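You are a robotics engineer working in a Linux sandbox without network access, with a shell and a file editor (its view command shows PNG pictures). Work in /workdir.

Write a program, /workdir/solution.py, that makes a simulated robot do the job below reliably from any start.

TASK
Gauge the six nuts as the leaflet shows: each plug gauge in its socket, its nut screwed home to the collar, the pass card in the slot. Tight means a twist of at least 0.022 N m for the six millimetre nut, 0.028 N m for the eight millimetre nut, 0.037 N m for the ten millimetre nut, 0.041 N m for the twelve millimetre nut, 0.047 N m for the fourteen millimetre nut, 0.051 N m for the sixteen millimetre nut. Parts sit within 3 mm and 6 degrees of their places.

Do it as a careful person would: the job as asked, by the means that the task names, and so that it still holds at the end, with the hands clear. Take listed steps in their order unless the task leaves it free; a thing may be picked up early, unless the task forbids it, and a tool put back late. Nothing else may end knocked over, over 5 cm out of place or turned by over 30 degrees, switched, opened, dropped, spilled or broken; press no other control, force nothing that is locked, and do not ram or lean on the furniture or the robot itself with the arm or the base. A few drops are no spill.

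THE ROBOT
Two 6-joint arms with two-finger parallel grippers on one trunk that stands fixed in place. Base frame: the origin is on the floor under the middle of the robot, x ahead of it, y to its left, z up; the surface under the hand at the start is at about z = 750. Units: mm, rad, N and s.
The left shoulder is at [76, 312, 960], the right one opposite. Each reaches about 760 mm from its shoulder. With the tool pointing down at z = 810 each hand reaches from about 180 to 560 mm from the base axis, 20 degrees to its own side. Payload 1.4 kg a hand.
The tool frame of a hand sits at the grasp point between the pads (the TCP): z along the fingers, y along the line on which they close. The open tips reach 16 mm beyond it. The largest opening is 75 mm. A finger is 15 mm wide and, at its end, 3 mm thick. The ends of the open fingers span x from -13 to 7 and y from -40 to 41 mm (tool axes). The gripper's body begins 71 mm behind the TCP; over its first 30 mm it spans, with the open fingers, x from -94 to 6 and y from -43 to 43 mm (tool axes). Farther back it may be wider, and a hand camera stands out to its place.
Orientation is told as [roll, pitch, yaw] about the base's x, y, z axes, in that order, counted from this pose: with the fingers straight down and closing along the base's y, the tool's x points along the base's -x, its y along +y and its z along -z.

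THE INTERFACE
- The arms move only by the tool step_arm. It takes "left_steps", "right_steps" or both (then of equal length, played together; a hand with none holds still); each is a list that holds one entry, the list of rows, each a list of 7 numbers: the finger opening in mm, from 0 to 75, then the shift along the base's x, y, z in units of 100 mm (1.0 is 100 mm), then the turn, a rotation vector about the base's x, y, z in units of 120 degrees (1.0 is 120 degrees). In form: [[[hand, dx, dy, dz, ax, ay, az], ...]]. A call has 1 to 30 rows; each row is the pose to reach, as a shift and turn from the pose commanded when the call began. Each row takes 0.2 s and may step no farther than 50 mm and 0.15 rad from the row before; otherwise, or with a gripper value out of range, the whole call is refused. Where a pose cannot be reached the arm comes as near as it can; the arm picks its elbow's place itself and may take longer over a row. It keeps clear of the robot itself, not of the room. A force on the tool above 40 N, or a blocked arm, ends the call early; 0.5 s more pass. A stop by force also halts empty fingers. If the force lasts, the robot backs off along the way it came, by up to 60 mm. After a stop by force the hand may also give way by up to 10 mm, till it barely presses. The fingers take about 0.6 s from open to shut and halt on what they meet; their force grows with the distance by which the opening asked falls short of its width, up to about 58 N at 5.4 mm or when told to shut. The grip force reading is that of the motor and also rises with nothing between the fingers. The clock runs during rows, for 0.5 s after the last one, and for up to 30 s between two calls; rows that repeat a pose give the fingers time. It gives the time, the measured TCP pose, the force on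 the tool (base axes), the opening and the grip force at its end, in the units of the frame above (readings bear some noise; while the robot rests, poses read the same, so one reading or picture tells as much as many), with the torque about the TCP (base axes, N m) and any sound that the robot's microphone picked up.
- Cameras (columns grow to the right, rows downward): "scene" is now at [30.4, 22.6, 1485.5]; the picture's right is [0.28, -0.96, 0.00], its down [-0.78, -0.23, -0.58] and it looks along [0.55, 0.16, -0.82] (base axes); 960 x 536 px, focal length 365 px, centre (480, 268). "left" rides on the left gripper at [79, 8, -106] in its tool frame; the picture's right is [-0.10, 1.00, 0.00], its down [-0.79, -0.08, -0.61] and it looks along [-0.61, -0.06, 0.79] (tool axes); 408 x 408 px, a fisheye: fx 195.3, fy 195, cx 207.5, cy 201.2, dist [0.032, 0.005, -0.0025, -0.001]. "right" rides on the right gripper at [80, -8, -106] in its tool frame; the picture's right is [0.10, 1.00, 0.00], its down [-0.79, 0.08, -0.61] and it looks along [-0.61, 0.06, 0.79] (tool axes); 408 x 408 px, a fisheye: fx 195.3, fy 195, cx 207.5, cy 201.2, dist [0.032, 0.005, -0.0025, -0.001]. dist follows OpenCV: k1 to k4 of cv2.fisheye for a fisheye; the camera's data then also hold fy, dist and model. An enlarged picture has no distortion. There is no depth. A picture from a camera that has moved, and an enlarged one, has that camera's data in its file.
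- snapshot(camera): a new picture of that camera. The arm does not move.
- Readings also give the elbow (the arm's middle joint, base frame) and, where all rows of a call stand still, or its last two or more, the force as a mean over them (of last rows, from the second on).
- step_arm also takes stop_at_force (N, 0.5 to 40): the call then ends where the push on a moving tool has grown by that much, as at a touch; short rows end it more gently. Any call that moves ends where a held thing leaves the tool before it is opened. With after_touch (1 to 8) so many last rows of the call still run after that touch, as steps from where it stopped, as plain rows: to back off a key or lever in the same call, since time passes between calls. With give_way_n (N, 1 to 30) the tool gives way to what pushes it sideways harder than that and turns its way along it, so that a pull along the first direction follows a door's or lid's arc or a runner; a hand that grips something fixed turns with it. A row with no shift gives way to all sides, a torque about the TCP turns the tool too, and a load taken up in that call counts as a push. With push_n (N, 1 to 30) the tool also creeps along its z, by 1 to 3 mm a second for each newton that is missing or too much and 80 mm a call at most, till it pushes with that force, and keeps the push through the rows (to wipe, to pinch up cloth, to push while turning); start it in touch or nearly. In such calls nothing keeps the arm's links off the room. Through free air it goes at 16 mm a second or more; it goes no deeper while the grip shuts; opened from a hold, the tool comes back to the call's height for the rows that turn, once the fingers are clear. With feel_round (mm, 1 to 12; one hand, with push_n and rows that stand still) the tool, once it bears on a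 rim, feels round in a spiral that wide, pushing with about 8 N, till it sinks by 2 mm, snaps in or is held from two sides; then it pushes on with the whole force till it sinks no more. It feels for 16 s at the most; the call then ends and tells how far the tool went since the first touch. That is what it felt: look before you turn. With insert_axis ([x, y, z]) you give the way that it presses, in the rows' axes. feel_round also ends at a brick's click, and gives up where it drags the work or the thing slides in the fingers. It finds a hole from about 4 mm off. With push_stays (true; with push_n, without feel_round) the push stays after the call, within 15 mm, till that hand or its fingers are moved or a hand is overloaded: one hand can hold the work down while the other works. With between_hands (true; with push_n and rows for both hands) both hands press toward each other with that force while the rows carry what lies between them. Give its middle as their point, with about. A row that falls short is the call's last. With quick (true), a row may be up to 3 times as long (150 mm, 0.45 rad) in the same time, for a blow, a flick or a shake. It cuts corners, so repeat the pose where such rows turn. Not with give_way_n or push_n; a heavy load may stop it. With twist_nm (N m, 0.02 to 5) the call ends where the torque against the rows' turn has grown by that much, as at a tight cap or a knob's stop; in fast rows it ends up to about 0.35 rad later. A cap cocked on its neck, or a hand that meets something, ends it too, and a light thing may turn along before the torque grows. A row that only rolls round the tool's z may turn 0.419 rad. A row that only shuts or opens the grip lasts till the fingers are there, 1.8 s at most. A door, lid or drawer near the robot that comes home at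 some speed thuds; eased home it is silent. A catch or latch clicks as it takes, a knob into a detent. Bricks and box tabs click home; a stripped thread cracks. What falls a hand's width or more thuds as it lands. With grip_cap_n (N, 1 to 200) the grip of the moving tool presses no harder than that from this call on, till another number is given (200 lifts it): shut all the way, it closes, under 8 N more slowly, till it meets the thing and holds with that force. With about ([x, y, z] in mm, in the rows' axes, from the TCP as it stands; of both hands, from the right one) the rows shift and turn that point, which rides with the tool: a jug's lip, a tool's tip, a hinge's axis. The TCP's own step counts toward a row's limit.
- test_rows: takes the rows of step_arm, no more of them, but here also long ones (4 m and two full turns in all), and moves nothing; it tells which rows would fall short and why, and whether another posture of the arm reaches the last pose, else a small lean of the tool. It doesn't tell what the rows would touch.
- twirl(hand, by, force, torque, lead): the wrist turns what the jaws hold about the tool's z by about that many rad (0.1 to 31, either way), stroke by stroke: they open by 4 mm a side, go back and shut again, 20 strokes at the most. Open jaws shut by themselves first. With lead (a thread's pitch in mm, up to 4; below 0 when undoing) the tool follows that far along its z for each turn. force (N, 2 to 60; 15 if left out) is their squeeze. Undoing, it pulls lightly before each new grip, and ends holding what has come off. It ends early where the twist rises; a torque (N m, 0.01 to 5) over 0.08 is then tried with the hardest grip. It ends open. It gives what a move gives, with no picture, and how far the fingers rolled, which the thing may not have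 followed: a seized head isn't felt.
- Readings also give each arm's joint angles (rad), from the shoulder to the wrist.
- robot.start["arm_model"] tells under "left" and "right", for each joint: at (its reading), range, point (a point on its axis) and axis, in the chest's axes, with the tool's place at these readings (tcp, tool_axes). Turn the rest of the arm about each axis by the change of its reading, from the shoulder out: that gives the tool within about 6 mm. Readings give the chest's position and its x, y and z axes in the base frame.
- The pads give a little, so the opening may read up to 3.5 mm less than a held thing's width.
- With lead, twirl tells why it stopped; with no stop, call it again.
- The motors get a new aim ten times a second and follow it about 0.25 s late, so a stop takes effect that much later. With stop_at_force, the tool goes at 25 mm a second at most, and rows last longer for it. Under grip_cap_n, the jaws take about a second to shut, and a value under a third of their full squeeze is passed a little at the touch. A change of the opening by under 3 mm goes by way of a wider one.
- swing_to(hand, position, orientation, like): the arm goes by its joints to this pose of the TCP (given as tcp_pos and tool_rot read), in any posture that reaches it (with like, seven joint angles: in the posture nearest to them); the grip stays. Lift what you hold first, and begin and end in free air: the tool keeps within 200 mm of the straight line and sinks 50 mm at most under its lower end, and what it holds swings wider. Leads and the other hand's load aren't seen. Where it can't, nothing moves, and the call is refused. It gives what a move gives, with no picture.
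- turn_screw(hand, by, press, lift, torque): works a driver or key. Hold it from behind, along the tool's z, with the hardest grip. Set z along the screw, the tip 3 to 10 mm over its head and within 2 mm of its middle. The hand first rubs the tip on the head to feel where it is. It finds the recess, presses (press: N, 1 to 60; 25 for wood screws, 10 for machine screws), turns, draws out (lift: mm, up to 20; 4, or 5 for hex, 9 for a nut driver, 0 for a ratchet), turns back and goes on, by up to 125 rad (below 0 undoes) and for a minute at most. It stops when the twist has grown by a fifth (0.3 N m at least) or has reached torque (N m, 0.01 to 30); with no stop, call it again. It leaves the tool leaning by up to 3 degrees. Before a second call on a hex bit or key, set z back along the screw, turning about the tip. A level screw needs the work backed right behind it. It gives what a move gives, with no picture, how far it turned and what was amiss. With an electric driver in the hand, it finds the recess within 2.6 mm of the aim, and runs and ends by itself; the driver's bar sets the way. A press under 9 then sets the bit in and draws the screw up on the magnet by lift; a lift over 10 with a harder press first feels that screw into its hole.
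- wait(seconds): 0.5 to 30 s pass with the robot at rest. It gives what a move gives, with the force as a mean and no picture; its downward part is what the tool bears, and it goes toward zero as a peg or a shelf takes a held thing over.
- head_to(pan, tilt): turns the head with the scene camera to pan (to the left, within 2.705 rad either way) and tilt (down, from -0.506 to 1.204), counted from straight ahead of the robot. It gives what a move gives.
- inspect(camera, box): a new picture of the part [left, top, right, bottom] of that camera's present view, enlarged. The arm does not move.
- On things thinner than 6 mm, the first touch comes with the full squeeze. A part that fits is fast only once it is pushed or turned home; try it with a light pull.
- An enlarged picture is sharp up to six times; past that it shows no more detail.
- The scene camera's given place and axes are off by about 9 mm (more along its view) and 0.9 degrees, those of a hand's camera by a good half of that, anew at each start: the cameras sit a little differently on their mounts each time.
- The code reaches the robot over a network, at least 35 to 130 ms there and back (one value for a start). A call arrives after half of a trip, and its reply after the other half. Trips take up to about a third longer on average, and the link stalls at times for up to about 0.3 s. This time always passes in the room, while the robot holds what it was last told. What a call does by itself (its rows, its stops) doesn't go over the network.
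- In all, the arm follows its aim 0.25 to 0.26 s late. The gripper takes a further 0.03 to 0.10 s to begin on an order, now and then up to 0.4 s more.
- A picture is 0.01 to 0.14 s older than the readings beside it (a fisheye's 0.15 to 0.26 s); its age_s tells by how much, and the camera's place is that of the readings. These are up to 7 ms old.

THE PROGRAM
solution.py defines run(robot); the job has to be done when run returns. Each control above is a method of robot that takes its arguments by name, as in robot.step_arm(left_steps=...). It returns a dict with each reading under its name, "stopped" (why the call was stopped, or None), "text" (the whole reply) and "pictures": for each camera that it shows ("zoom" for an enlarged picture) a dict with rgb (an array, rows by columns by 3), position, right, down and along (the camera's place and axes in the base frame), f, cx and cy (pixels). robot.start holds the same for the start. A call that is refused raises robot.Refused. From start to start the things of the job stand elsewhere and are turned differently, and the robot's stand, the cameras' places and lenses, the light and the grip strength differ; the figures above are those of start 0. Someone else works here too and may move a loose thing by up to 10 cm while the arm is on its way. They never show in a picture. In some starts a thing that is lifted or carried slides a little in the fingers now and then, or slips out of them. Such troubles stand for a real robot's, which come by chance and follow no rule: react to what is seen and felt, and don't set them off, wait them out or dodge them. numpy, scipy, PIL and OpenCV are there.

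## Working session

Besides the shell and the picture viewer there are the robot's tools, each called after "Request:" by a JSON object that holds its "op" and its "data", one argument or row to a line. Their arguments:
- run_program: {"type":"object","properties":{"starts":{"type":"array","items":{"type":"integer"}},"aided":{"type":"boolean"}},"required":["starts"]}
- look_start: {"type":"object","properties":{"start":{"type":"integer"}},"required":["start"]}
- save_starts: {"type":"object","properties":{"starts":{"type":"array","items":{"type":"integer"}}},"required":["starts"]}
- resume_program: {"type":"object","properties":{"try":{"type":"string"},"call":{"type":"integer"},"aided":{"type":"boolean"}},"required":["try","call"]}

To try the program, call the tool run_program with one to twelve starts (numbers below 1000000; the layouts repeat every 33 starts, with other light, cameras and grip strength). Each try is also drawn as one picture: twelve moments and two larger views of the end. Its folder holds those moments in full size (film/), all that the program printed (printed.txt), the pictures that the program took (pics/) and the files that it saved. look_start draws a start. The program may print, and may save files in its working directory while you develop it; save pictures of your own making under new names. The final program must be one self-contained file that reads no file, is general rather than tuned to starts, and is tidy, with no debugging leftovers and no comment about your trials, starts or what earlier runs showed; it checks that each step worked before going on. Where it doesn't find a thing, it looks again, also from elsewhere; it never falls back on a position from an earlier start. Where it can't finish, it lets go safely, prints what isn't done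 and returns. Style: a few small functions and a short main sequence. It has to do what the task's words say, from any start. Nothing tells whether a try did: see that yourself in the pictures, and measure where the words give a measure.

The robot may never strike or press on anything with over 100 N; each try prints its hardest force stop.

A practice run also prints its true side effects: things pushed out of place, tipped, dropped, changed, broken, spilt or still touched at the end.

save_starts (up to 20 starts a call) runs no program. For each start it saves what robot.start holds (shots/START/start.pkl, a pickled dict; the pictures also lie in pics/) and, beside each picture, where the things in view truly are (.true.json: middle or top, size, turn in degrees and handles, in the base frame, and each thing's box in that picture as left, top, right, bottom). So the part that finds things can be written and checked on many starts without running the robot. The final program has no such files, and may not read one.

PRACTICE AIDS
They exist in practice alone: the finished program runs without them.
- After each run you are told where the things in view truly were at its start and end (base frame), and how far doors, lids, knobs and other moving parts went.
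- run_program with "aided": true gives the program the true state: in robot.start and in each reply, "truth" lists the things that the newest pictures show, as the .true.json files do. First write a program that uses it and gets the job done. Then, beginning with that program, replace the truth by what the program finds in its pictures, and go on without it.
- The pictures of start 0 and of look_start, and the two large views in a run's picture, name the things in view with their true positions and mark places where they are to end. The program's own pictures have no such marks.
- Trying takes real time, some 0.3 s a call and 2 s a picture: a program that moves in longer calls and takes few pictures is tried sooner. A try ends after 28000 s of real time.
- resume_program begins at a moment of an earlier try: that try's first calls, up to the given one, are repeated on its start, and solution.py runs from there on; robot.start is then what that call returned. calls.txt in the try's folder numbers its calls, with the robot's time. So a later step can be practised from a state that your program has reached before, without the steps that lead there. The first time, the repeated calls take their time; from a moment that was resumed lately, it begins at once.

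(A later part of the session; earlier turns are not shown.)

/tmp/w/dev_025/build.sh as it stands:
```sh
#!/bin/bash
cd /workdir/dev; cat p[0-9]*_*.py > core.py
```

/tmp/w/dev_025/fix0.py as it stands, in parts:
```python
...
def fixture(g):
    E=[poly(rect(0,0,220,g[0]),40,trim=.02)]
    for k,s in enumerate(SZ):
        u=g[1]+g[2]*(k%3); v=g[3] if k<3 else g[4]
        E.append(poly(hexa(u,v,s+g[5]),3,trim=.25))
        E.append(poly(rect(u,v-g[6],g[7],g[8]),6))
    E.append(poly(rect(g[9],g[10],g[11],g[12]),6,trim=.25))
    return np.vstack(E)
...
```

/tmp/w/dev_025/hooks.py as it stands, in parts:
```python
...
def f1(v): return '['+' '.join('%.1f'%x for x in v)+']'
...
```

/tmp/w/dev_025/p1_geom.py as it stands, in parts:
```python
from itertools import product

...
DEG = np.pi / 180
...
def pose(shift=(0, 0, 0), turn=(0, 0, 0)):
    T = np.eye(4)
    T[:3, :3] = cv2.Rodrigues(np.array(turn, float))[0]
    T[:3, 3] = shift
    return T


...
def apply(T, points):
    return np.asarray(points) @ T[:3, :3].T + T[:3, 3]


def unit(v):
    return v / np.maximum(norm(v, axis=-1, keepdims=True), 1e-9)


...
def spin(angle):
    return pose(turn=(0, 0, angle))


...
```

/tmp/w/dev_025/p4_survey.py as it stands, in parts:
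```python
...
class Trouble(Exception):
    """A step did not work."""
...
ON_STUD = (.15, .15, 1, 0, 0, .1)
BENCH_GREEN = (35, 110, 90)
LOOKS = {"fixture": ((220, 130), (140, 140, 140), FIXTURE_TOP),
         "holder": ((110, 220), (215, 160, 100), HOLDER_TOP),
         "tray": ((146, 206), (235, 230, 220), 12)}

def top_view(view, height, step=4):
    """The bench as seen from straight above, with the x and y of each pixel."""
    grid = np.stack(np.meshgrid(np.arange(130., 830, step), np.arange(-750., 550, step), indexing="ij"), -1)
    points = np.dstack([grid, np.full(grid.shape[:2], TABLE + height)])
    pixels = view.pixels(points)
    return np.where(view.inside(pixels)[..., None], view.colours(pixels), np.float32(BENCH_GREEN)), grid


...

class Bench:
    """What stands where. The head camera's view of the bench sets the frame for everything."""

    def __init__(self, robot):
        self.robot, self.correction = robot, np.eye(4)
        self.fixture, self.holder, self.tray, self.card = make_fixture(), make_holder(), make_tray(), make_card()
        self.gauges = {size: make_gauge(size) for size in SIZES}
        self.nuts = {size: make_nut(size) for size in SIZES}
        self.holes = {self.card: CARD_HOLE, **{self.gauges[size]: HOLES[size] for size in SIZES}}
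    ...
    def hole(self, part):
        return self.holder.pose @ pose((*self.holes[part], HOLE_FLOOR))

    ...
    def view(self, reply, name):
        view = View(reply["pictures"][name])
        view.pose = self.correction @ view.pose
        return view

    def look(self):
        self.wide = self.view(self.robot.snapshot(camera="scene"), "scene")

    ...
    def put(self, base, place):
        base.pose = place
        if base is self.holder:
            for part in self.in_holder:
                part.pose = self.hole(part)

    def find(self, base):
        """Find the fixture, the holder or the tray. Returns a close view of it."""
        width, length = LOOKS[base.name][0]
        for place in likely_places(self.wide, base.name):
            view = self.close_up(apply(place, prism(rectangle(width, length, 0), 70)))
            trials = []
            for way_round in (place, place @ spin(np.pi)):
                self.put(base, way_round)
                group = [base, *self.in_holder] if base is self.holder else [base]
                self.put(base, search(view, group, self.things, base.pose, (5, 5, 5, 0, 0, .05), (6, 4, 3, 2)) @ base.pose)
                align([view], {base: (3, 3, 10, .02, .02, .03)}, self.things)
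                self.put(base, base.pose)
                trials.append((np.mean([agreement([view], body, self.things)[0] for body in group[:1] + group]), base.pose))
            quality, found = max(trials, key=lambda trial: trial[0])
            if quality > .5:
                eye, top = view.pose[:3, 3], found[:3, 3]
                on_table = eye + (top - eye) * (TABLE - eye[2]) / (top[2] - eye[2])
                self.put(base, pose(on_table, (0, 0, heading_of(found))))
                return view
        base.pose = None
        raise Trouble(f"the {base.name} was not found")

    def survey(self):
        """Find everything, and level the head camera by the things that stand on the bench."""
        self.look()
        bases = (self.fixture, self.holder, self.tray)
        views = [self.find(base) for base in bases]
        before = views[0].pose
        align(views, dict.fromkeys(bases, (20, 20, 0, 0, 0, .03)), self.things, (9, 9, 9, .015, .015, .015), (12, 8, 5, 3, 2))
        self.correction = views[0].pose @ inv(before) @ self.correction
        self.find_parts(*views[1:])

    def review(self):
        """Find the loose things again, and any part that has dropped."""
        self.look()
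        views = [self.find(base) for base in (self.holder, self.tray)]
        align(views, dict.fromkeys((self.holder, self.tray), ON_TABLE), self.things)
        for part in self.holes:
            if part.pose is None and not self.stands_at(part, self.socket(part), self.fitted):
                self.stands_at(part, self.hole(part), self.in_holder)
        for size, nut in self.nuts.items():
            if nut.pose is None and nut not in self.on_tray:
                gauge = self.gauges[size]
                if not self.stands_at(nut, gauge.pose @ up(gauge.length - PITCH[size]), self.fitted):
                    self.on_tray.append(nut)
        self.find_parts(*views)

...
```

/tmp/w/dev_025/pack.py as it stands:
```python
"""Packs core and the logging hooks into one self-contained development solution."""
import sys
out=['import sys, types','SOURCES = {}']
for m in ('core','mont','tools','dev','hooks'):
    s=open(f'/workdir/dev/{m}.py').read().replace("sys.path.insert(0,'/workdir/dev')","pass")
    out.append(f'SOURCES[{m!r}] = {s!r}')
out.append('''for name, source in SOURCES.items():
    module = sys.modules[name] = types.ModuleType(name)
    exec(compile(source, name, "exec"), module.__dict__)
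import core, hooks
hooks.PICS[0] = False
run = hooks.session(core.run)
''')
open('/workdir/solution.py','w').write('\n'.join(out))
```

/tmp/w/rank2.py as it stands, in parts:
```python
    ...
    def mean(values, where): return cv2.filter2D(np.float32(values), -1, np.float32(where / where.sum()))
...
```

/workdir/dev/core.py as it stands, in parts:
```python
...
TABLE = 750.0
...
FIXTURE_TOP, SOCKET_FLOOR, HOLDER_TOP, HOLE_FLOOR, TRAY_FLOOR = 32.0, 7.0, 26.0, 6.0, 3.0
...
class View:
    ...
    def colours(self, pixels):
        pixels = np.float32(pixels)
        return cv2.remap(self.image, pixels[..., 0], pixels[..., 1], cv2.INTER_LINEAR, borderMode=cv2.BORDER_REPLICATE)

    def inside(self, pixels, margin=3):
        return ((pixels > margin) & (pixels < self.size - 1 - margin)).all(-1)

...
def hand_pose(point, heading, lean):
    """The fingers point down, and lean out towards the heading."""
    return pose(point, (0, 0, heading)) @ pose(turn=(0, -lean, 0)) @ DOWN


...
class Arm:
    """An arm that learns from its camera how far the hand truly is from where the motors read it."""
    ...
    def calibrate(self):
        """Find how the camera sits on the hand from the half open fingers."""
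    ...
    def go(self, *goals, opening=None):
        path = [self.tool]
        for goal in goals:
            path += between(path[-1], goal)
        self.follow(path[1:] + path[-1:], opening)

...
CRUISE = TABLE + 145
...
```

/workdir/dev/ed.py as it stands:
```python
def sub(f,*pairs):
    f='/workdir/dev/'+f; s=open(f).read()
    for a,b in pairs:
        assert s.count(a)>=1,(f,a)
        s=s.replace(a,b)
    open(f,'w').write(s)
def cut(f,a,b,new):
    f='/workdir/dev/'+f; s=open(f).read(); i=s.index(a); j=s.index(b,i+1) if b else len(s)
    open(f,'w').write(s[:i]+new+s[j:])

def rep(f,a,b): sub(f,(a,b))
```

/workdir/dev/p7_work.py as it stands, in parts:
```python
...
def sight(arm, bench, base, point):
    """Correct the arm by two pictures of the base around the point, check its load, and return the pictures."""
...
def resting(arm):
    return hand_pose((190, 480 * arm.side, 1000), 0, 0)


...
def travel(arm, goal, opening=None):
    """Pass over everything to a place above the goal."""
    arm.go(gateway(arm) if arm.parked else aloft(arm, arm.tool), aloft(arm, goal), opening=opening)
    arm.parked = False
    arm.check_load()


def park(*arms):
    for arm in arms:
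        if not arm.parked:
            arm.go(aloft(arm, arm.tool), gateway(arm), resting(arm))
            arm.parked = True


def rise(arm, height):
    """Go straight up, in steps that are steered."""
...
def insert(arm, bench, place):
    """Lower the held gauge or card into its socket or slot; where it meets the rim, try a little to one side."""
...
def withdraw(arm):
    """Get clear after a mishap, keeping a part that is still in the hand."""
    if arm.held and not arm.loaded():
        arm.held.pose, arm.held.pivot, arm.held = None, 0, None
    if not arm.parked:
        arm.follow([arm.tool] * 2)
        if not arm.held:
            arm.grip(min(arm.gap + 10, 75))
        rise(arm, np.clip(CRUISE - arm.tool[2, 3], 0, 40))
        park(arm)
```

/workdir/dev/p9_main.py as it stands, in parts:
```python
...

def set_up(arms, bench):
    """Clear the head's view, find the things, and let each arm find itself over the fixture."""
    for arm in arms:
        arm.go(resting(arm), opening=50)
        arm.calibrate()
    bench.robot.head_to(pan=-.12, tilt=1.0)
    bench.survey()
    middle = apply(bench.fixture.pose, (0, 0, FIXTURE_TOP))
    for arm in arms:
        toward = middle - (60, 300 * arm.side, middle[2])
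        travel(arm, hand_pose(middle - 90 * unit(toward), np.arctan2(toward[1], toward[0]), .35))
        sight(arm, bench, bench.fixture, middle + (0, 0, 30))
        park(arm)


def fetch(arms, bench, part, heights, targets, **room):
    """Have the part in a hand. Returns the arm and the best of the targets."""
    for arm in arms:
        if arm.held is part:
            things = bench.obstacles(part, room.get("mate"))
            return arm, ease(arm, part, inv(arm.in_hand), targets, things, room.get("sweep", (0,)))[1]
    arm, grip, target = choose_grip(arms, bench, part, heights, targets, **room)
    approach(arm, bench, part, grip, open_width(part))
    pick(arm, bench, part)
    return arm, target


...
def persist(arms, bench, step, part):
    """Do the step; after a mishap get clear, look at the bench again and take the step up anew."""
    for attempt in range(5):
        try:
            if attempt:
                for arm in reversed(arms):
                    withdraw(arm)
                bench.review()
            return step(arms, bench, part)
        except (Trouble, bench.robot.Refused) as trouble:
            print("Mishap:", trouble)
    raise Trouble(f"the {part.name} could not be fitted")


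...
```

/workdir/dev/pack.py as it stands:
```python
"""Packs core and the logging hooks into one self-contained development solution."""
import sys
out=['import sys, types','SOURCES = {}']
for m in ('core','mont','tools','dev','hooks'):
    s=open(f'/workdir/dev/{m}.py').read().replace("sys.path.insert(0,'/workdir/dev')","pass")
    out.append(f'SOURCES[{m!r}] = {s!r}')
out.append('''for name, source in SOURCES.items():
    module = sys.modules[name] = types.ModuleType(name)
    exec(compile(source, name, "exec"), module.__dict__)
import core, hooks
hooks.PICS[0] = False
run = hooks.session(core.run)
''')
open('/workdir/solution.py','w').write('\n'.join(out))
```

```bash
cd /workdir/dev; python3 - <<'E'
import sys; sys.path.insert(0,'/workdir/dev')
from ed import rep, cut
cut('p4_survey.py','def top_view(','class Bench:','''def top_view(view, height, step):
    """The bench as seen from straight above, with the x and y of each pixel."""
    grid = np.stack(np.meshgrid(np.arange(130., 830, step), np.arange(-750., 550, step), indexing="ij"), -1)
    points = np.dstack([grid, np.full(grid.shape[:2], TABLE + height)])
    pixels = view.pixels(points)
    return np.where(view.inside(pixels)[..., None], view.colours(pixels), np.float32(BENCH_GREEN)), grid


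def likeness(image, colour):
    """How much each pixel looks like that colour, and unlike the bench."""
    green = image[..., 1] - np.maximum(image[..., 0], image[..., 2] * .9)
    bench = cv2.GaussianBlur(np.float32(green > .08 * image[..., 1]), (0, 0), 1)
    tint = unit(image + 1) - unit(np.float32(colour))
    return np.exp(-(tint ** 2).sum(2) / .03) * np.minimum(image.mean(2) / np.mean(colour) * 1.6, 1) * (1 - bench)


def mean_over(values, mask):
    return cv2.filter2D(np.float32(values), -1, np.float32(mask / mask.sum()))


def likely_places(view, name, step=4):
    """Poses at which a slab of the thing's size and colour stands out with a sharp outline, best first."""
    (width, length), colour, height = LOOKS[name]
    image, grid = top_view(view, height, step)
    alike, slopes = likeness(image, colour), np.stack(np.gradient(image, axis=(0, 1)), -1)
    offsets = np.stack(np.meshgrid(*[np.arange(-36., 37) * step] * 2, indexing="ij"), -1)
    scores = []
    for angle in np.arange(0, 180, 5) * DEG:
        axes = spin(angle)[:2, :2]
        beyond = np.abs(offsets @ axes) - (width / 2, length / 2)
        across = ((slopes @ np.float32(axes)) ** 2).sum(2)
        sharp = cv2.dilate(across / (across.sum(2, keepdims=True) + 144), np.ones((3, 3)))
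        outline = sum(mean_over(sharp[..., k], (np.abs(beyond[..., k]) < 2.1) & (beyond[..., 1 - k] < 0)) for k in (0, 1))
        outside = beyond.max(2)
        scores.append(outline + mean_over(alike, outside < 0) - .7 * mean_over(alike, (outside > 0) & (outside < 20)))
    score, angles, places = np.max(scores, 0) * (grid[..., 0] > BENCH_EDGE), np.argmax(scores, 0) * 5 * DEG, []
    for _ in range(8):
        best = np.unravel_index(score.argmax(), score.shape)
        places.append(pose((*grid[best], TABLE), (0, 0, angles[best])))
        score[norm(grid - grid[best], axis=2) < 60] = 0
    return places


''')
rep('p4_survey.py','BENCH_GREEN = (35, 110, 90)\n','BENCH_GREEN, BENCH_EDGE = (35, 110, 90), 220\nHEAD_POSES = ((-.12, 1.0), (-.3, .92), (.05, 1.08))\n')
rep('p4_survey.py','view.pose = self.correction @ view.pose','view.pose = view.pose @ self.correction')
rep('p4_survey.py','''    def look(self):
''','''    def look(self, pan, tilt):
        self.robot.head_to(pan=pan, tilt=tilt)
''')
rep('p4_survey.py','''        width, length = LOOKS[base.name][0]
        for place''','''        (width, length), before = LOOKS[base.name][0], base.pose
        for place''')
rep('p4_survey.py','''        base.pose = None
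        raise Trouble(f"the {base.name} was not found")''','''        self.put(base, before)
        raise Trouble(f"the {base.name} was not found")''')
rep('p4_survey.py','''            for part in self.in_holder:
                part.pose = self.hole(part)
''','''            for part in self.in_holder:
                part.pose = None if place is None else self.hole(part)
''')
rep('p4_survey.py','''        self.look()
        bases = (self.fixture''','''        bases = (self.fixture''')
rep('p4_survey.py','self.correction = views[0].pose @ inv(before) @ self.correction','self.correction = self.correction @ inv(before) @ views[0].pose')
rep('p4_survey.py','''        self.look()
        views = [self.find(base) for base in (self.holder, self.tray)]''','''        views = [self.find(base) for base in (self.holder, self.tray)]''')
cut('p9_main.py','def set_up(','def fetch(','''def set_up(arms, bench):
    """Clear the head's view, and find the things."""
    for arm in arms:
        arm.go(resting(arm), opening=50)
        arm.calibrate()
    for head in HEAD_POSES:
        bench.look(*head)
        try:
            return bench.survey()
        except Trouble as trouble:
            print("Mishap:", trouble)
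    raise Trouble("the things were not found on the bench")


def take_bearings(arms, bench, fixture):
    """Let each arm find itself over the fixture."""
    middle = apply(fixture.pose, (0, 0, FIXTURE_TOP))
    for arm in arms:
        toward = middle - (60, 300 * arm.side, middle[2])
        travel(arm, hand_pose(middle - 90 * unit(toward), np.arctan2(toward[1], toward[0]), .35))
        sight(arm, bench, fixture, middle + (0, 0, 30))
        park(arm)


''')
rep('p9_main.py','''                bench.review()
''','''                bench.look(*HEAD_POSES[attempt // 2])
                bench.review()
''')
rep('p9_main.py','raise Trouble(f"the {part.name} could not be fitted")','raise Trouble(f"gave up at the {part.name}")')
rep('p9_main.py','''        set_up(arms, bench)
        while''','''        set_up(arms, bench)
        persist(arms, bench, take_bearings, bench.fixture)
        while''')
rep('p7_work.py','''        rise(arm, np.clip(CRUISE - arm.tool[2, 3], 0, 40))
''','''        with suppress(Trouble):
            rise(arm, np.clip(CRUISE - arm.tool[2, 3], 0, 40))
''')
rep('p1_geom.py','from itertools import product','from contextlib import suppress\nfrom itertools import product')
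E
./build.sh; cat > /workdir/solution.py <<'E'
import sys; sys.path.insert(0,'/workdir/dev')
from hooks import *
PICS[0]=False
@session
def run(robot):
    bench, arms = Bench(robot), [Arm(robot, "left"), Arm(robot, "right")]
    core.set_up(arms, bench)
    P={t:t.pose for t in bench.things}
    print('found',[t.name for t in bench.things if t.pose is None],f1(vec(bench.fixture.pose)[[0,1,5]]))
    for head in HEAD_POSES:
        bench.look(*head); bench.review()
        print(head,' '.join('None' if t.pose is None else '%.1f'%norm((t.pose-P[t])[:3,3]) for t in [bench.holder,bench.tray,*bench.on_tray]))
E
```

```text
(no output)
```

Request:
{"op": "run_program", "data": {
  "starts": [87,120,272,274,271,281]
}}

```text
start 87: the program ran to its end; ended at 41 s after 26 calls; force stops 0; side effects: none; picture: runs/026_start87/film.png
truly, at the start (base frame, mm): white plug gauge middle [477.0, 64.0, 793.0], turned -101.0 degrees; yellow plug gauge middle [369.0, 85.0, 794.0], turned -101.0 degrees; red plug gauge middle [423.0, 75.0, 795.0], turned -101.0 degrees; green plug gauge middle [488.0, 119.0, 795.0], turned -101.0 degrees; blue plug gauge middle [380.0, 140.0, 796.0], turned -101.0 degrees; purple plug gauge middle [434.0, 129.0, 796.0], turned -101.0 degrees; green pass card middle [323.0, 123.0, 787.0], turned -101.0 degrees; six millimetre nut middle [339.0, -454.0, 762.0], turned -70.0 degrees; eight millimetre nut middle [373.0, -386.0, 765.0], turned -70.0 degrees; ten millimetre nut middle [424.0, -367.0, 768.0], turned -70.0 degrees; twelve millimetre nut middle [321.0, -405.0, 771.0], turned -70.0 degrees; fourteen millimetre nut middle [376.0, -427.0, 774.0], turned -92.0 degrees; sixteen millimetre nut middle [442.0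, -427.0, 777.0], turned 172.0 degrees; first off tray middle [382.0, -410.0, 758.0], turned -70.0 degrees; leaflet middle [652.0, -64.0, 883.0], turned -87.0 degrees; wooden gauge holder middle [404.0, 107.0, 763.0], turned -101.0 degrees
truly, at the end (base frame, mm): white plug gauge middle [477.0, 64.0, 793.0], turned -101.0 degrees; yellow plug gauge middle [369.0, 85.0, 794.0], turned -101.0 degrees; red plug gauge middle [423.0, 75.0, 795.0], turned -101.0 degrees; green plug gauge middle [488.0, 119.0, 795.0], turned -101.0 degrees; blue plug gauge middle [380.0, 140.0, 796.0], turned -101.0 degrees; purple plug gauge middle [434.0, 129.0, 796.0], turned -101.0 degrees; green pass card middle [323.0, 123.0, 787.0], turned -101.0 degrees; six millimetre nut middle [339.0, -454.0, 762.0], turned -70.0 degrees; eight millimetre nut middle [373.0, -386.0, 765.0], turned -70.0 degrees; ten millimetre nut middle [424.0, -367.0, 768.0], turned -70.0 degrees; twelve millimetre nut middle [321.0, -405.0, 771.0], turned -70.0 degrees; fourteen millimetre nut middle [376.0, -427.0, 774.0], turned -92.0 degrees; sixteen millimetre nut middle [442.0, -427.0, 777.0], turned 172.0 degrees; first off tray middle [382.0, -410.0, 758.0], turned -70.0 degrees; small open cardboard box middle [503.0, -693.0, 867.0], turned 90.0 degrees
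found [] [483.8 -137.2 -90.1]
(-0.12, 1.0) 0.0 0.1 0.1 0.0 0.1 0.1 0.0 0.1
(-0.3, 0.92) 0.5 1.2 1.1 1.1 1.0 1.1 1.1 1.2
(0.05, 1.08) 0.6 1.1 1.1 1.0 1.0 1.1 1.0 1.2
calls 26 real 84

start 120: the program ran to its end; ended at 42 s after 27 calls; force stops 0; side effects: none; picture: runs/026_start120/film.png
truly, at the start (base frame, mm): white plug gauge middle [477.0, 64.0, 793.0], turned -101.0 degrees; yellow plug gauge middle [369.0, 85.0, 794.0], turned -101.0 degrees; red plug gauge middle [423.0, 75.0, 795.0], turned -101.0 degrees; green plug gauge middle [488.0, 119.0, 795.0], turned -101.0 degrees; blue plug gauge middle [380.0, 140.0, 796.0], turned -101.0 degrees; purple plug gauge middle [434.0, 129.0, 796.0], turned -101.0 degrees; green pass card middle [323.0, 123.0, 787.0], turned -101.0 degrees; six millimetre nut middle [339.0, -454.0, 762.0], turned -70.0 degrees; eight millimetre nut middle [373.0, -386.0, 765.0], turned -70.0 degrees; ten millimetre nut middle [424.0, -367.0, 768.0], turned -70.0 degrees; twelve millimetre nut middle [321.0, -405.0, 771.0], turned -70.0 degrees; fourteen millimetre nut middle [376.0, -427.0, 774.0], turned -92.0 degrees; sixteen millimetre nut middle [442.0, -427.0, 777.0], turned 172.0 degrees; first off tray middle [382.0, -410.0, 758.0], turned -70.0 degrees; leaflet middle [652.0, -64.0, 883.0], turned -87.0 degrees; wooden gauge holder middle [404.0, 107.0, 763.0], turned -101.0 degrees
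truly, at the end (base frame, mm): white plug gauge middle [477.0, 64.0, 793.0], turned -101.0 degrees; yellow plug gauge middle [369.0, 85.0, 794.0], turned -101.0 degrees; red plug gauge middle [423.0, 75.0, 795.0], turned -101.0 degrees; green plug gauge middle [488.0, 119.0, 795.0], turned -101.0 degrees; blue plug gauge middle [380.0, 140.0, 796.0], turned -101.0 degrees; purple plug gauge middle [434.0, 129.0, 796.0], turned -101.0 degrees; green pass card middle [323.0, 123.0, 787.0], turned -101.0 degrees; six millimetre nut middle [339.0, -454.0, 762.0], turned -70.0 degrees; eight millimetre nut middle [373.0, -386.0, 765.0], turned -70.0 degrees; ten millimetre nut middle [424.0, -367.0, 768.0], turned -70.0 degrees; twelve millimetre nut middle [321.0, -405.0, 771.0], turned -70.0 degrees; fourteen millimetre nut middle [376.0, -427.0, 774.0], turned -92.0 degrees; sixteen millimetre nut middle [442.0, -427.0, 777.0], turned 172.0 degrees; first off tray middle [382.0, -410.0, 758.0], turned -70.0 degrees; small open cardboard box middle [503.0, -693.0, 867.0], turned 90.0 degrees
found [] [476.9 -137.0 -89.8]
(-0.12, 1.0) 0.0 0.0 0.2 0.1 0.0 0.1 0.0 0.0
(-0.3, 0.92) 1.3 2.1 2.1 2.1 2.0 2.1 2.1 2.1
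(0.05, 1.08) 1.4 2.2 2.3 2.1 2.1 2.1 2.2 2.2
calls 27 real 94

start 272: the program ran to its end; ended at 37 s after 27 calls; force stops 0; side effects: none; picture: runs/026_start272/film.png
truly, at the start (base frame, mm): white plug gauge middle [541.0, 129.0, 793.0], turned -74.0 degrees; yellow plug gauge middle [436.0, 98.0, 794.0], turned -74.0 degrees; red plug gauge middle [488.0, 114.0, 795.0], turned -74.0 degrees; green plug gauge middle [526.0, 183.0, 795.0], turned -74.0 degrees; blue plug gauge middle [420.0, 152.0, 796.0], turned -74.0 degrees; purple plug gauge middle [473.0, 168.0, 796.0], turned -74.0 degrees; green pass card middle [378.0, 111.0, 787.0], turned -74.0 degrees; six millimetre nut middle [424.0, -338.0, 762.0], turned -22.0 degrees; eight millimetre nut middle [463.0, -311.0, 765.0], turned -179.0 degrees; ten millimetre nut middle [528.0, -312.0, 768.0], turned -81.0 degrees; twelve millimetre nut middle [431.0, -309.0, 771.0], turned -99.0 degrees; fourteen millimetre nut middle [422.0, -374.0, 774.0], turned -102.0 degrees; sixteen millimetre nut middle [545.0, -379.0, 777.0], turned -134.0 degrees; first off tray middle [481.0, -343.0, 758.0], turned -99.0 degrees; small open cardboard box middle [553.0, -643.0, 867.0], turned 90.0 degrees; wooden gauge holder middle [457.0, 134.0, 763.0], turned -74.0 degrees
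truly, at the end (base frame, mm): white plug gauge middle [541.0, 129.0, 793.0], turned -74.0 degrees; yellow plug gauge middle [436.0, 98.0, 794.0], turned -74.0 degrees; red plug gauge middle [488.0, 114.0, 795.0], turned -74.0 degrees; green plug gauge middle [526.0, 183.0, 795.0], turned -74.0 degrees; blue plug gauge middle [420.0, 152.0, 796.0], turned -74.0 degrees; purple plug gauge middle [473.0, 168.0, 796.0], turned -74.0 degrees; green pass card middle [378.0, 111.0, 787.0], turned -74.0 degrees; six millimetre nut middle [424.0, -338.0, 762.0], turned -22.0 degrees; eight millimetre nut middle [463.0, -311.0, 765.0], turned -179.0 degrees; ten millimetre nut middle [528.0, -312.0, 768.0], turned -81.0 degrees; twelve millimetre nut middle [431.0, -309.0, 771.0], turned -99.0 degrees; fourteen millimetre nut middle [422.0, -374.0, 774.0], turned -102.0 degrees; sixteen millimetre nut middle [545.0, -379.0, 777.0], turned -134.0 degrees; first off tray middle [481.0, -343.0, 758.0], turned -99.0 degrees; small open cardboard box middle [553.0, -643.0, 867.0], turned 90.0 degrees
found [] [530.8 -107.9 -91.1]
(-0.12, 1.0) 0.1 0.0 0.1 0.0 0.1 0.0 0.0 0.1
(-0.3, 0.92) 1.8 2.3 2.2 2.1 2.2 2.2 2.3 2.3
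(0.05, 1.08) 1.8 2.8 2.5 2.5 2.6 2.5 2.6 2.8
calls 27 real 88

start 274: the program ran to its end; ended at 38 s after 27 calls; force stops 0; side effects: none; picture: runs/026_start274/film.png
truly, at the start (base frame, mm): white plug gauge middle [513.0, 31.0, 793.0], turned -104.0 degrees; yellow plug gauge middle [406.0, 58.0, 794.0], turned -104.0 degrees; red plug gauge middle [460.0, 45.0, 795.0], turned -104.0 degrees; green plug gauge middle [527.0, 85.0, 795.0], turned -104.0 degrees; blue plug gauge middle [420.0, 113.0, 796.0], turned -104.0 degrees; purple plug gauge middle [474.0, 99.0, 796.0], turned -104.0 degrees; green pass card middle [363.0, 98.0, 787.0], turned -104.0 degrees; six millimetre nut middle [540.0, -434.0, 762.0], turned 54.0 degrees; eight millimetre nut middle [561.0, -353.0, 765.0], turned 166.0 degrees; ten millimetre nut middle [589.0, -367.0, 768.0], turned -100.0 degrees; twelve millimetre nut middle [486.0, -365.0, 771.0], turned -86.0 degrees; fourteen millimetre nut middle [530.0, -394.0, 774.0], turned 72.0 degrees; sixteen millimetre nut middle [579.0, -419.0, 777.0], turned -100.0 degrees; small open cardboard box middle [553.0, -693.0, 867.0], turned 90.0 degrees; first off tray middle [530.0, -383.0, 758.0], turned -100.0 degrees; wooden gauge holder middle [442.0, 78.0, 763.0], turned -104.0 degrees
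truly, at the end (base frame, mm): white plug gauge middle [513.0, 31.0, 793.0], turned -104.0 degrees; yellow plug gauge middle [406.0, 58.0, 794.0], turned -104.0 degrees; red plug gauge middle [460.0, 45.0, 795.0], turned -104.0 degrees; green plug gauge middle [527.0, 85.0, 795.0], turned -104.0 degrees; blue plug gauge middle [420.0, 113.0, 796.0], turned -104.0 degrees; purple plug gauge middle [474.0, 99.0, 796.0], turned -104.0 degrees; green pass card middle [363.0, 98.0, 787.0], turned -104.0 degrees; six millimetre nut middle [540.0, -434.0, 762.0], turned 54.0 degrees; eight millimetre nut middle [561.0, -353.0, 765.0], turned 166.0 degrees; ten millimetre nut middle [589.0, -367.0, 768.0], turned -100.0 degrees; twelve millimetre nut middle [486.0, -365.0, 771.0], turned -86.0 degrees; fourteen millimetre nut middle [530.0, -394.0, 774.0], turned 72.0 degrees; sixteen millimetre nut middle [579.0, -419.0, 777.0], turned -100.0 degrees; first off tray middle [530.0, -383.0, 758.0], turned -100.0 degrees; small open cardboard box middle [553.0, -693.0, 867.0], turned 90.0 degrees
found [] [539.1 -130.9 -89.8]
(-0.12, 1.0) 0.0 0.0 0.1 0.1 0.1 0.1 0.0 0.1
(-0.3, 0.92) 1.3 1.0 1.1 1.0 1.0 1.1 1.1 1.0
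(0.05, 1.08) 1.2 1.0 1.0 1.0 1.0 1.1 1.1 1.0
calls 27 real 87

start 271: the program ran to its end; ended at 33 s after 25 calls; force stops 0; side effects: none; picture: runs/026_start271/film.png
truly, at the start (base frame, mm): white plug gauge middle [478.0, 129.0, 793.0], turned -87.0 degrees; yellow plug gauge middle [369.0, 123.0, 794.0], turned -87.0 degrees; red plug gauge middle [424.0, 126.0, 795.0], turned -87.0 degrees; green plug gauge middle [476.0, 185.0, 795.0], turned -87.0 degrees; blue plug gauge middle [366.0, 179.0, 796.0], turned -87.0 degrees; purple plug gauge middle [421.0, 182.0, 796.0], turned -87.0 degrees; green pass card middle [315.0, 149.0, 787.0], turned -87.0 degrees; six millimetre nut middle [375.0, -290.0, 762.0], turned 27.0 degrees; eight millimetre nut middle [479.0, -262.0, 765.0], turned -92.0 degrees; ten millimetre nut middle [511.0, -256.0, 768.0], turned -95.0 degrees; twelve millimetre nut middle [415.0, -232.0, 771.0], turned -69.0 degrees; fourteen millimetre nut middle [413.0, -290.0, 774.0], turned -94.0 degrees; sixteen millimetre nut middle [506.0, -308.0, 777.0], turned -95.0 degrees; small open cardboard box middle [503.0, -593.0, 867.0], turned 90.0 degrees; first off tray middle [454.0, -278.0, 758.0], turned -95.0 degrees; wooden gauge holder middle [397.0, 153.0, 763.0], turned -87.0 degrees
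truly, at the end (base frame, mm): white plug gauge middle [478.0, 129.0, 793.0], turned -87.0 degrees; yellow plug gauge middle [369.0, 123.0, 794.0], turned -87.0 degrees; red plug gauge middle [424.0, 126.0, 795.0], turned -87.0 degrees; green plug gauge middle [476.0, 185.0, 795.0], turned -87.0 degrees; blue plug gauge middle [366.0, 179.0, 796.0], turned -87.0 degrees; purple plug gauge middle [421.0, 182.0, 796.0], turned -87.0 degrees; green pass card middle [315.0, 149.0, 787.0], turned -87.0 degrees; six millimetre nut middle [375.0, -290.0, 762.0], turned 27.0 degrees; eight millimetre nut middle [479.0, -262.0, 765.0], turned -92.0 degrees; ten millimetre nut middle [511.0, -256.0, 768.0], turned -95.0 degrees; twelve millimetre nut middle [415.0, -232.0, 771.0], turned -69.0 degrees; fourteen millimetre nut middle [413.0, -290.0, 774.0], turned -94.0 degrees; sixteen millimetre nut middle [506.0, -308.0, 777.0], turned -95.0 degrees; small open cardboard box middle [503.0, -593.0, 867.0], turned 90.0 degrees; first off tray middle [454.0, -278.0, 758.0], turned -95.0 degrees
found [] [481.6 -32.1 -88.5]
(-0.12, 1.0) 0.0 0.1 0.1 0.0 0.0 0.0 0.0 0.1
(-0.3, 0.92) 1.6 1.5 1.3 1.3 1.6 1.3 1.3 1.4
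(0.05, 1.08) 1.3 1.0 0.9 0.9 0.8 0.9 0.8 0.8
calls 25 real 80

start 281: the program ran to its end; ended at 36 s after 25 calls; force stops 0; side effects: none; picture: runs/026_start281/film.png
truly, at the start (base frame, mm): white plug gauge middle [573.0, 79.0, 793.0], turned -123.0 degrees; yellow plug gauge middle [481.0, 139.0, 794.0], turned -123.0 degrees; red plug gauge middle [527.0, 109.0, 795.0], turned -123.0 degrees; green plug gauge middle [604.0, 125.0, 795.0], turned -123.0 degrees; blue plug gauge middle [512.0, 186.0, 796.0], turned -123.0 degrees; purple plug gauge middle [558.0, 156.0, 796.0], turned -123.0 degrees; green pass card middle [453.0, 191.0, 787.0], turned -123.0 degrees; six millimetre nut middle [458.0, -401.0, 762.0], turned 20.0 degrees; eight millimetre nut middle [484.0, -348.0, 765.0], turned -33.0 degrees; ten millimetre nut middle [533.0, -290.0, 768.0], turned -57.0 degrees; twelve millimetre nut middle [441.0, -350.0, 771.0], turned -57.0 degrees; fourteen millimetre nut middle [509.0, -385.0, 774.0], turned -168.0 degrees; sixteen millimetre nut middle [572.0, -328.0, 777.0], turned -95.0 degrees; first off tray middle [501.0, -342.0, 758.0], turned -57.0 degrees; wooden gauge holder middle [522.0, 146.0, 763.0], turned -123.0 degrees
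truly, at the end (base frame, mm): white plug gauge middle [573.0, 79.0, 793.0], turned -123.0 degrees; yellow plug gauge middle [481.0, 139.0, 794.0], turned -123.0 degrees; red plug gauge middle [527.0, 109.0, 795.0], turned -123.0 degrees; green plug gauge middle [604.0, 125.0, 795.0], turned -123.0 degrees; blue plug gauge middle [512.0, 186.0, 796.0], turned -123.0 degrees; purple plug gauge middle [558.0, 156.0, 796.0], turned -123.0 degrees; green pass card middle [453.0, 191.0, 787.0], turned -123.0 degrees; six millimetre nut middle [458.0, -401.0, 762.0], turned 20.0 degrees; eight millimetre nut middle [484.0, -348.0, 765.0], turned -33.0 degrees; ten millimetre nut middle [533.0, -290.0, 768.0], turned -57.0 degrees; twelve millimetre nut middle [441.0, -350.0, 771.0], turned -57.0 degrees; fourteen millimetre nut middle [509.0, -385.0, 774.0], turned -168.0 degrees; sixteen millimetre nut middle [572.0, -328.0, 777.0], turned -95.0 degrees; small open cardboard box middle [553.0, -643.0, 867.0], turned 90.0 degrees; first off tray middle [501.0, -342.0, 758.0], turned -57.0 degrees
found [] [547.7 -90.4 -89.7]
(-0.12, 1.0) 0.0 0.0 0.1 0.1 0.1 0.0 0.0 0.0
(-0.3, 0.92) 2.0 2.2 2.2 2.1 2.1 2.2 2.2 2.1
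(0.05, 1.08) 1.9 2.2 2.1 2.1 2.1 2.1 2.1 2.1
calls 25 real 75
```

```bash
cd /workdir; python3 dev/pack.py; python3 -c "
import ast;ast.parse(open('/workdir/solution.py').read())"; python3 -m pyflakes dev/core.py 2>/dev/null
```

```text
(no output)
```

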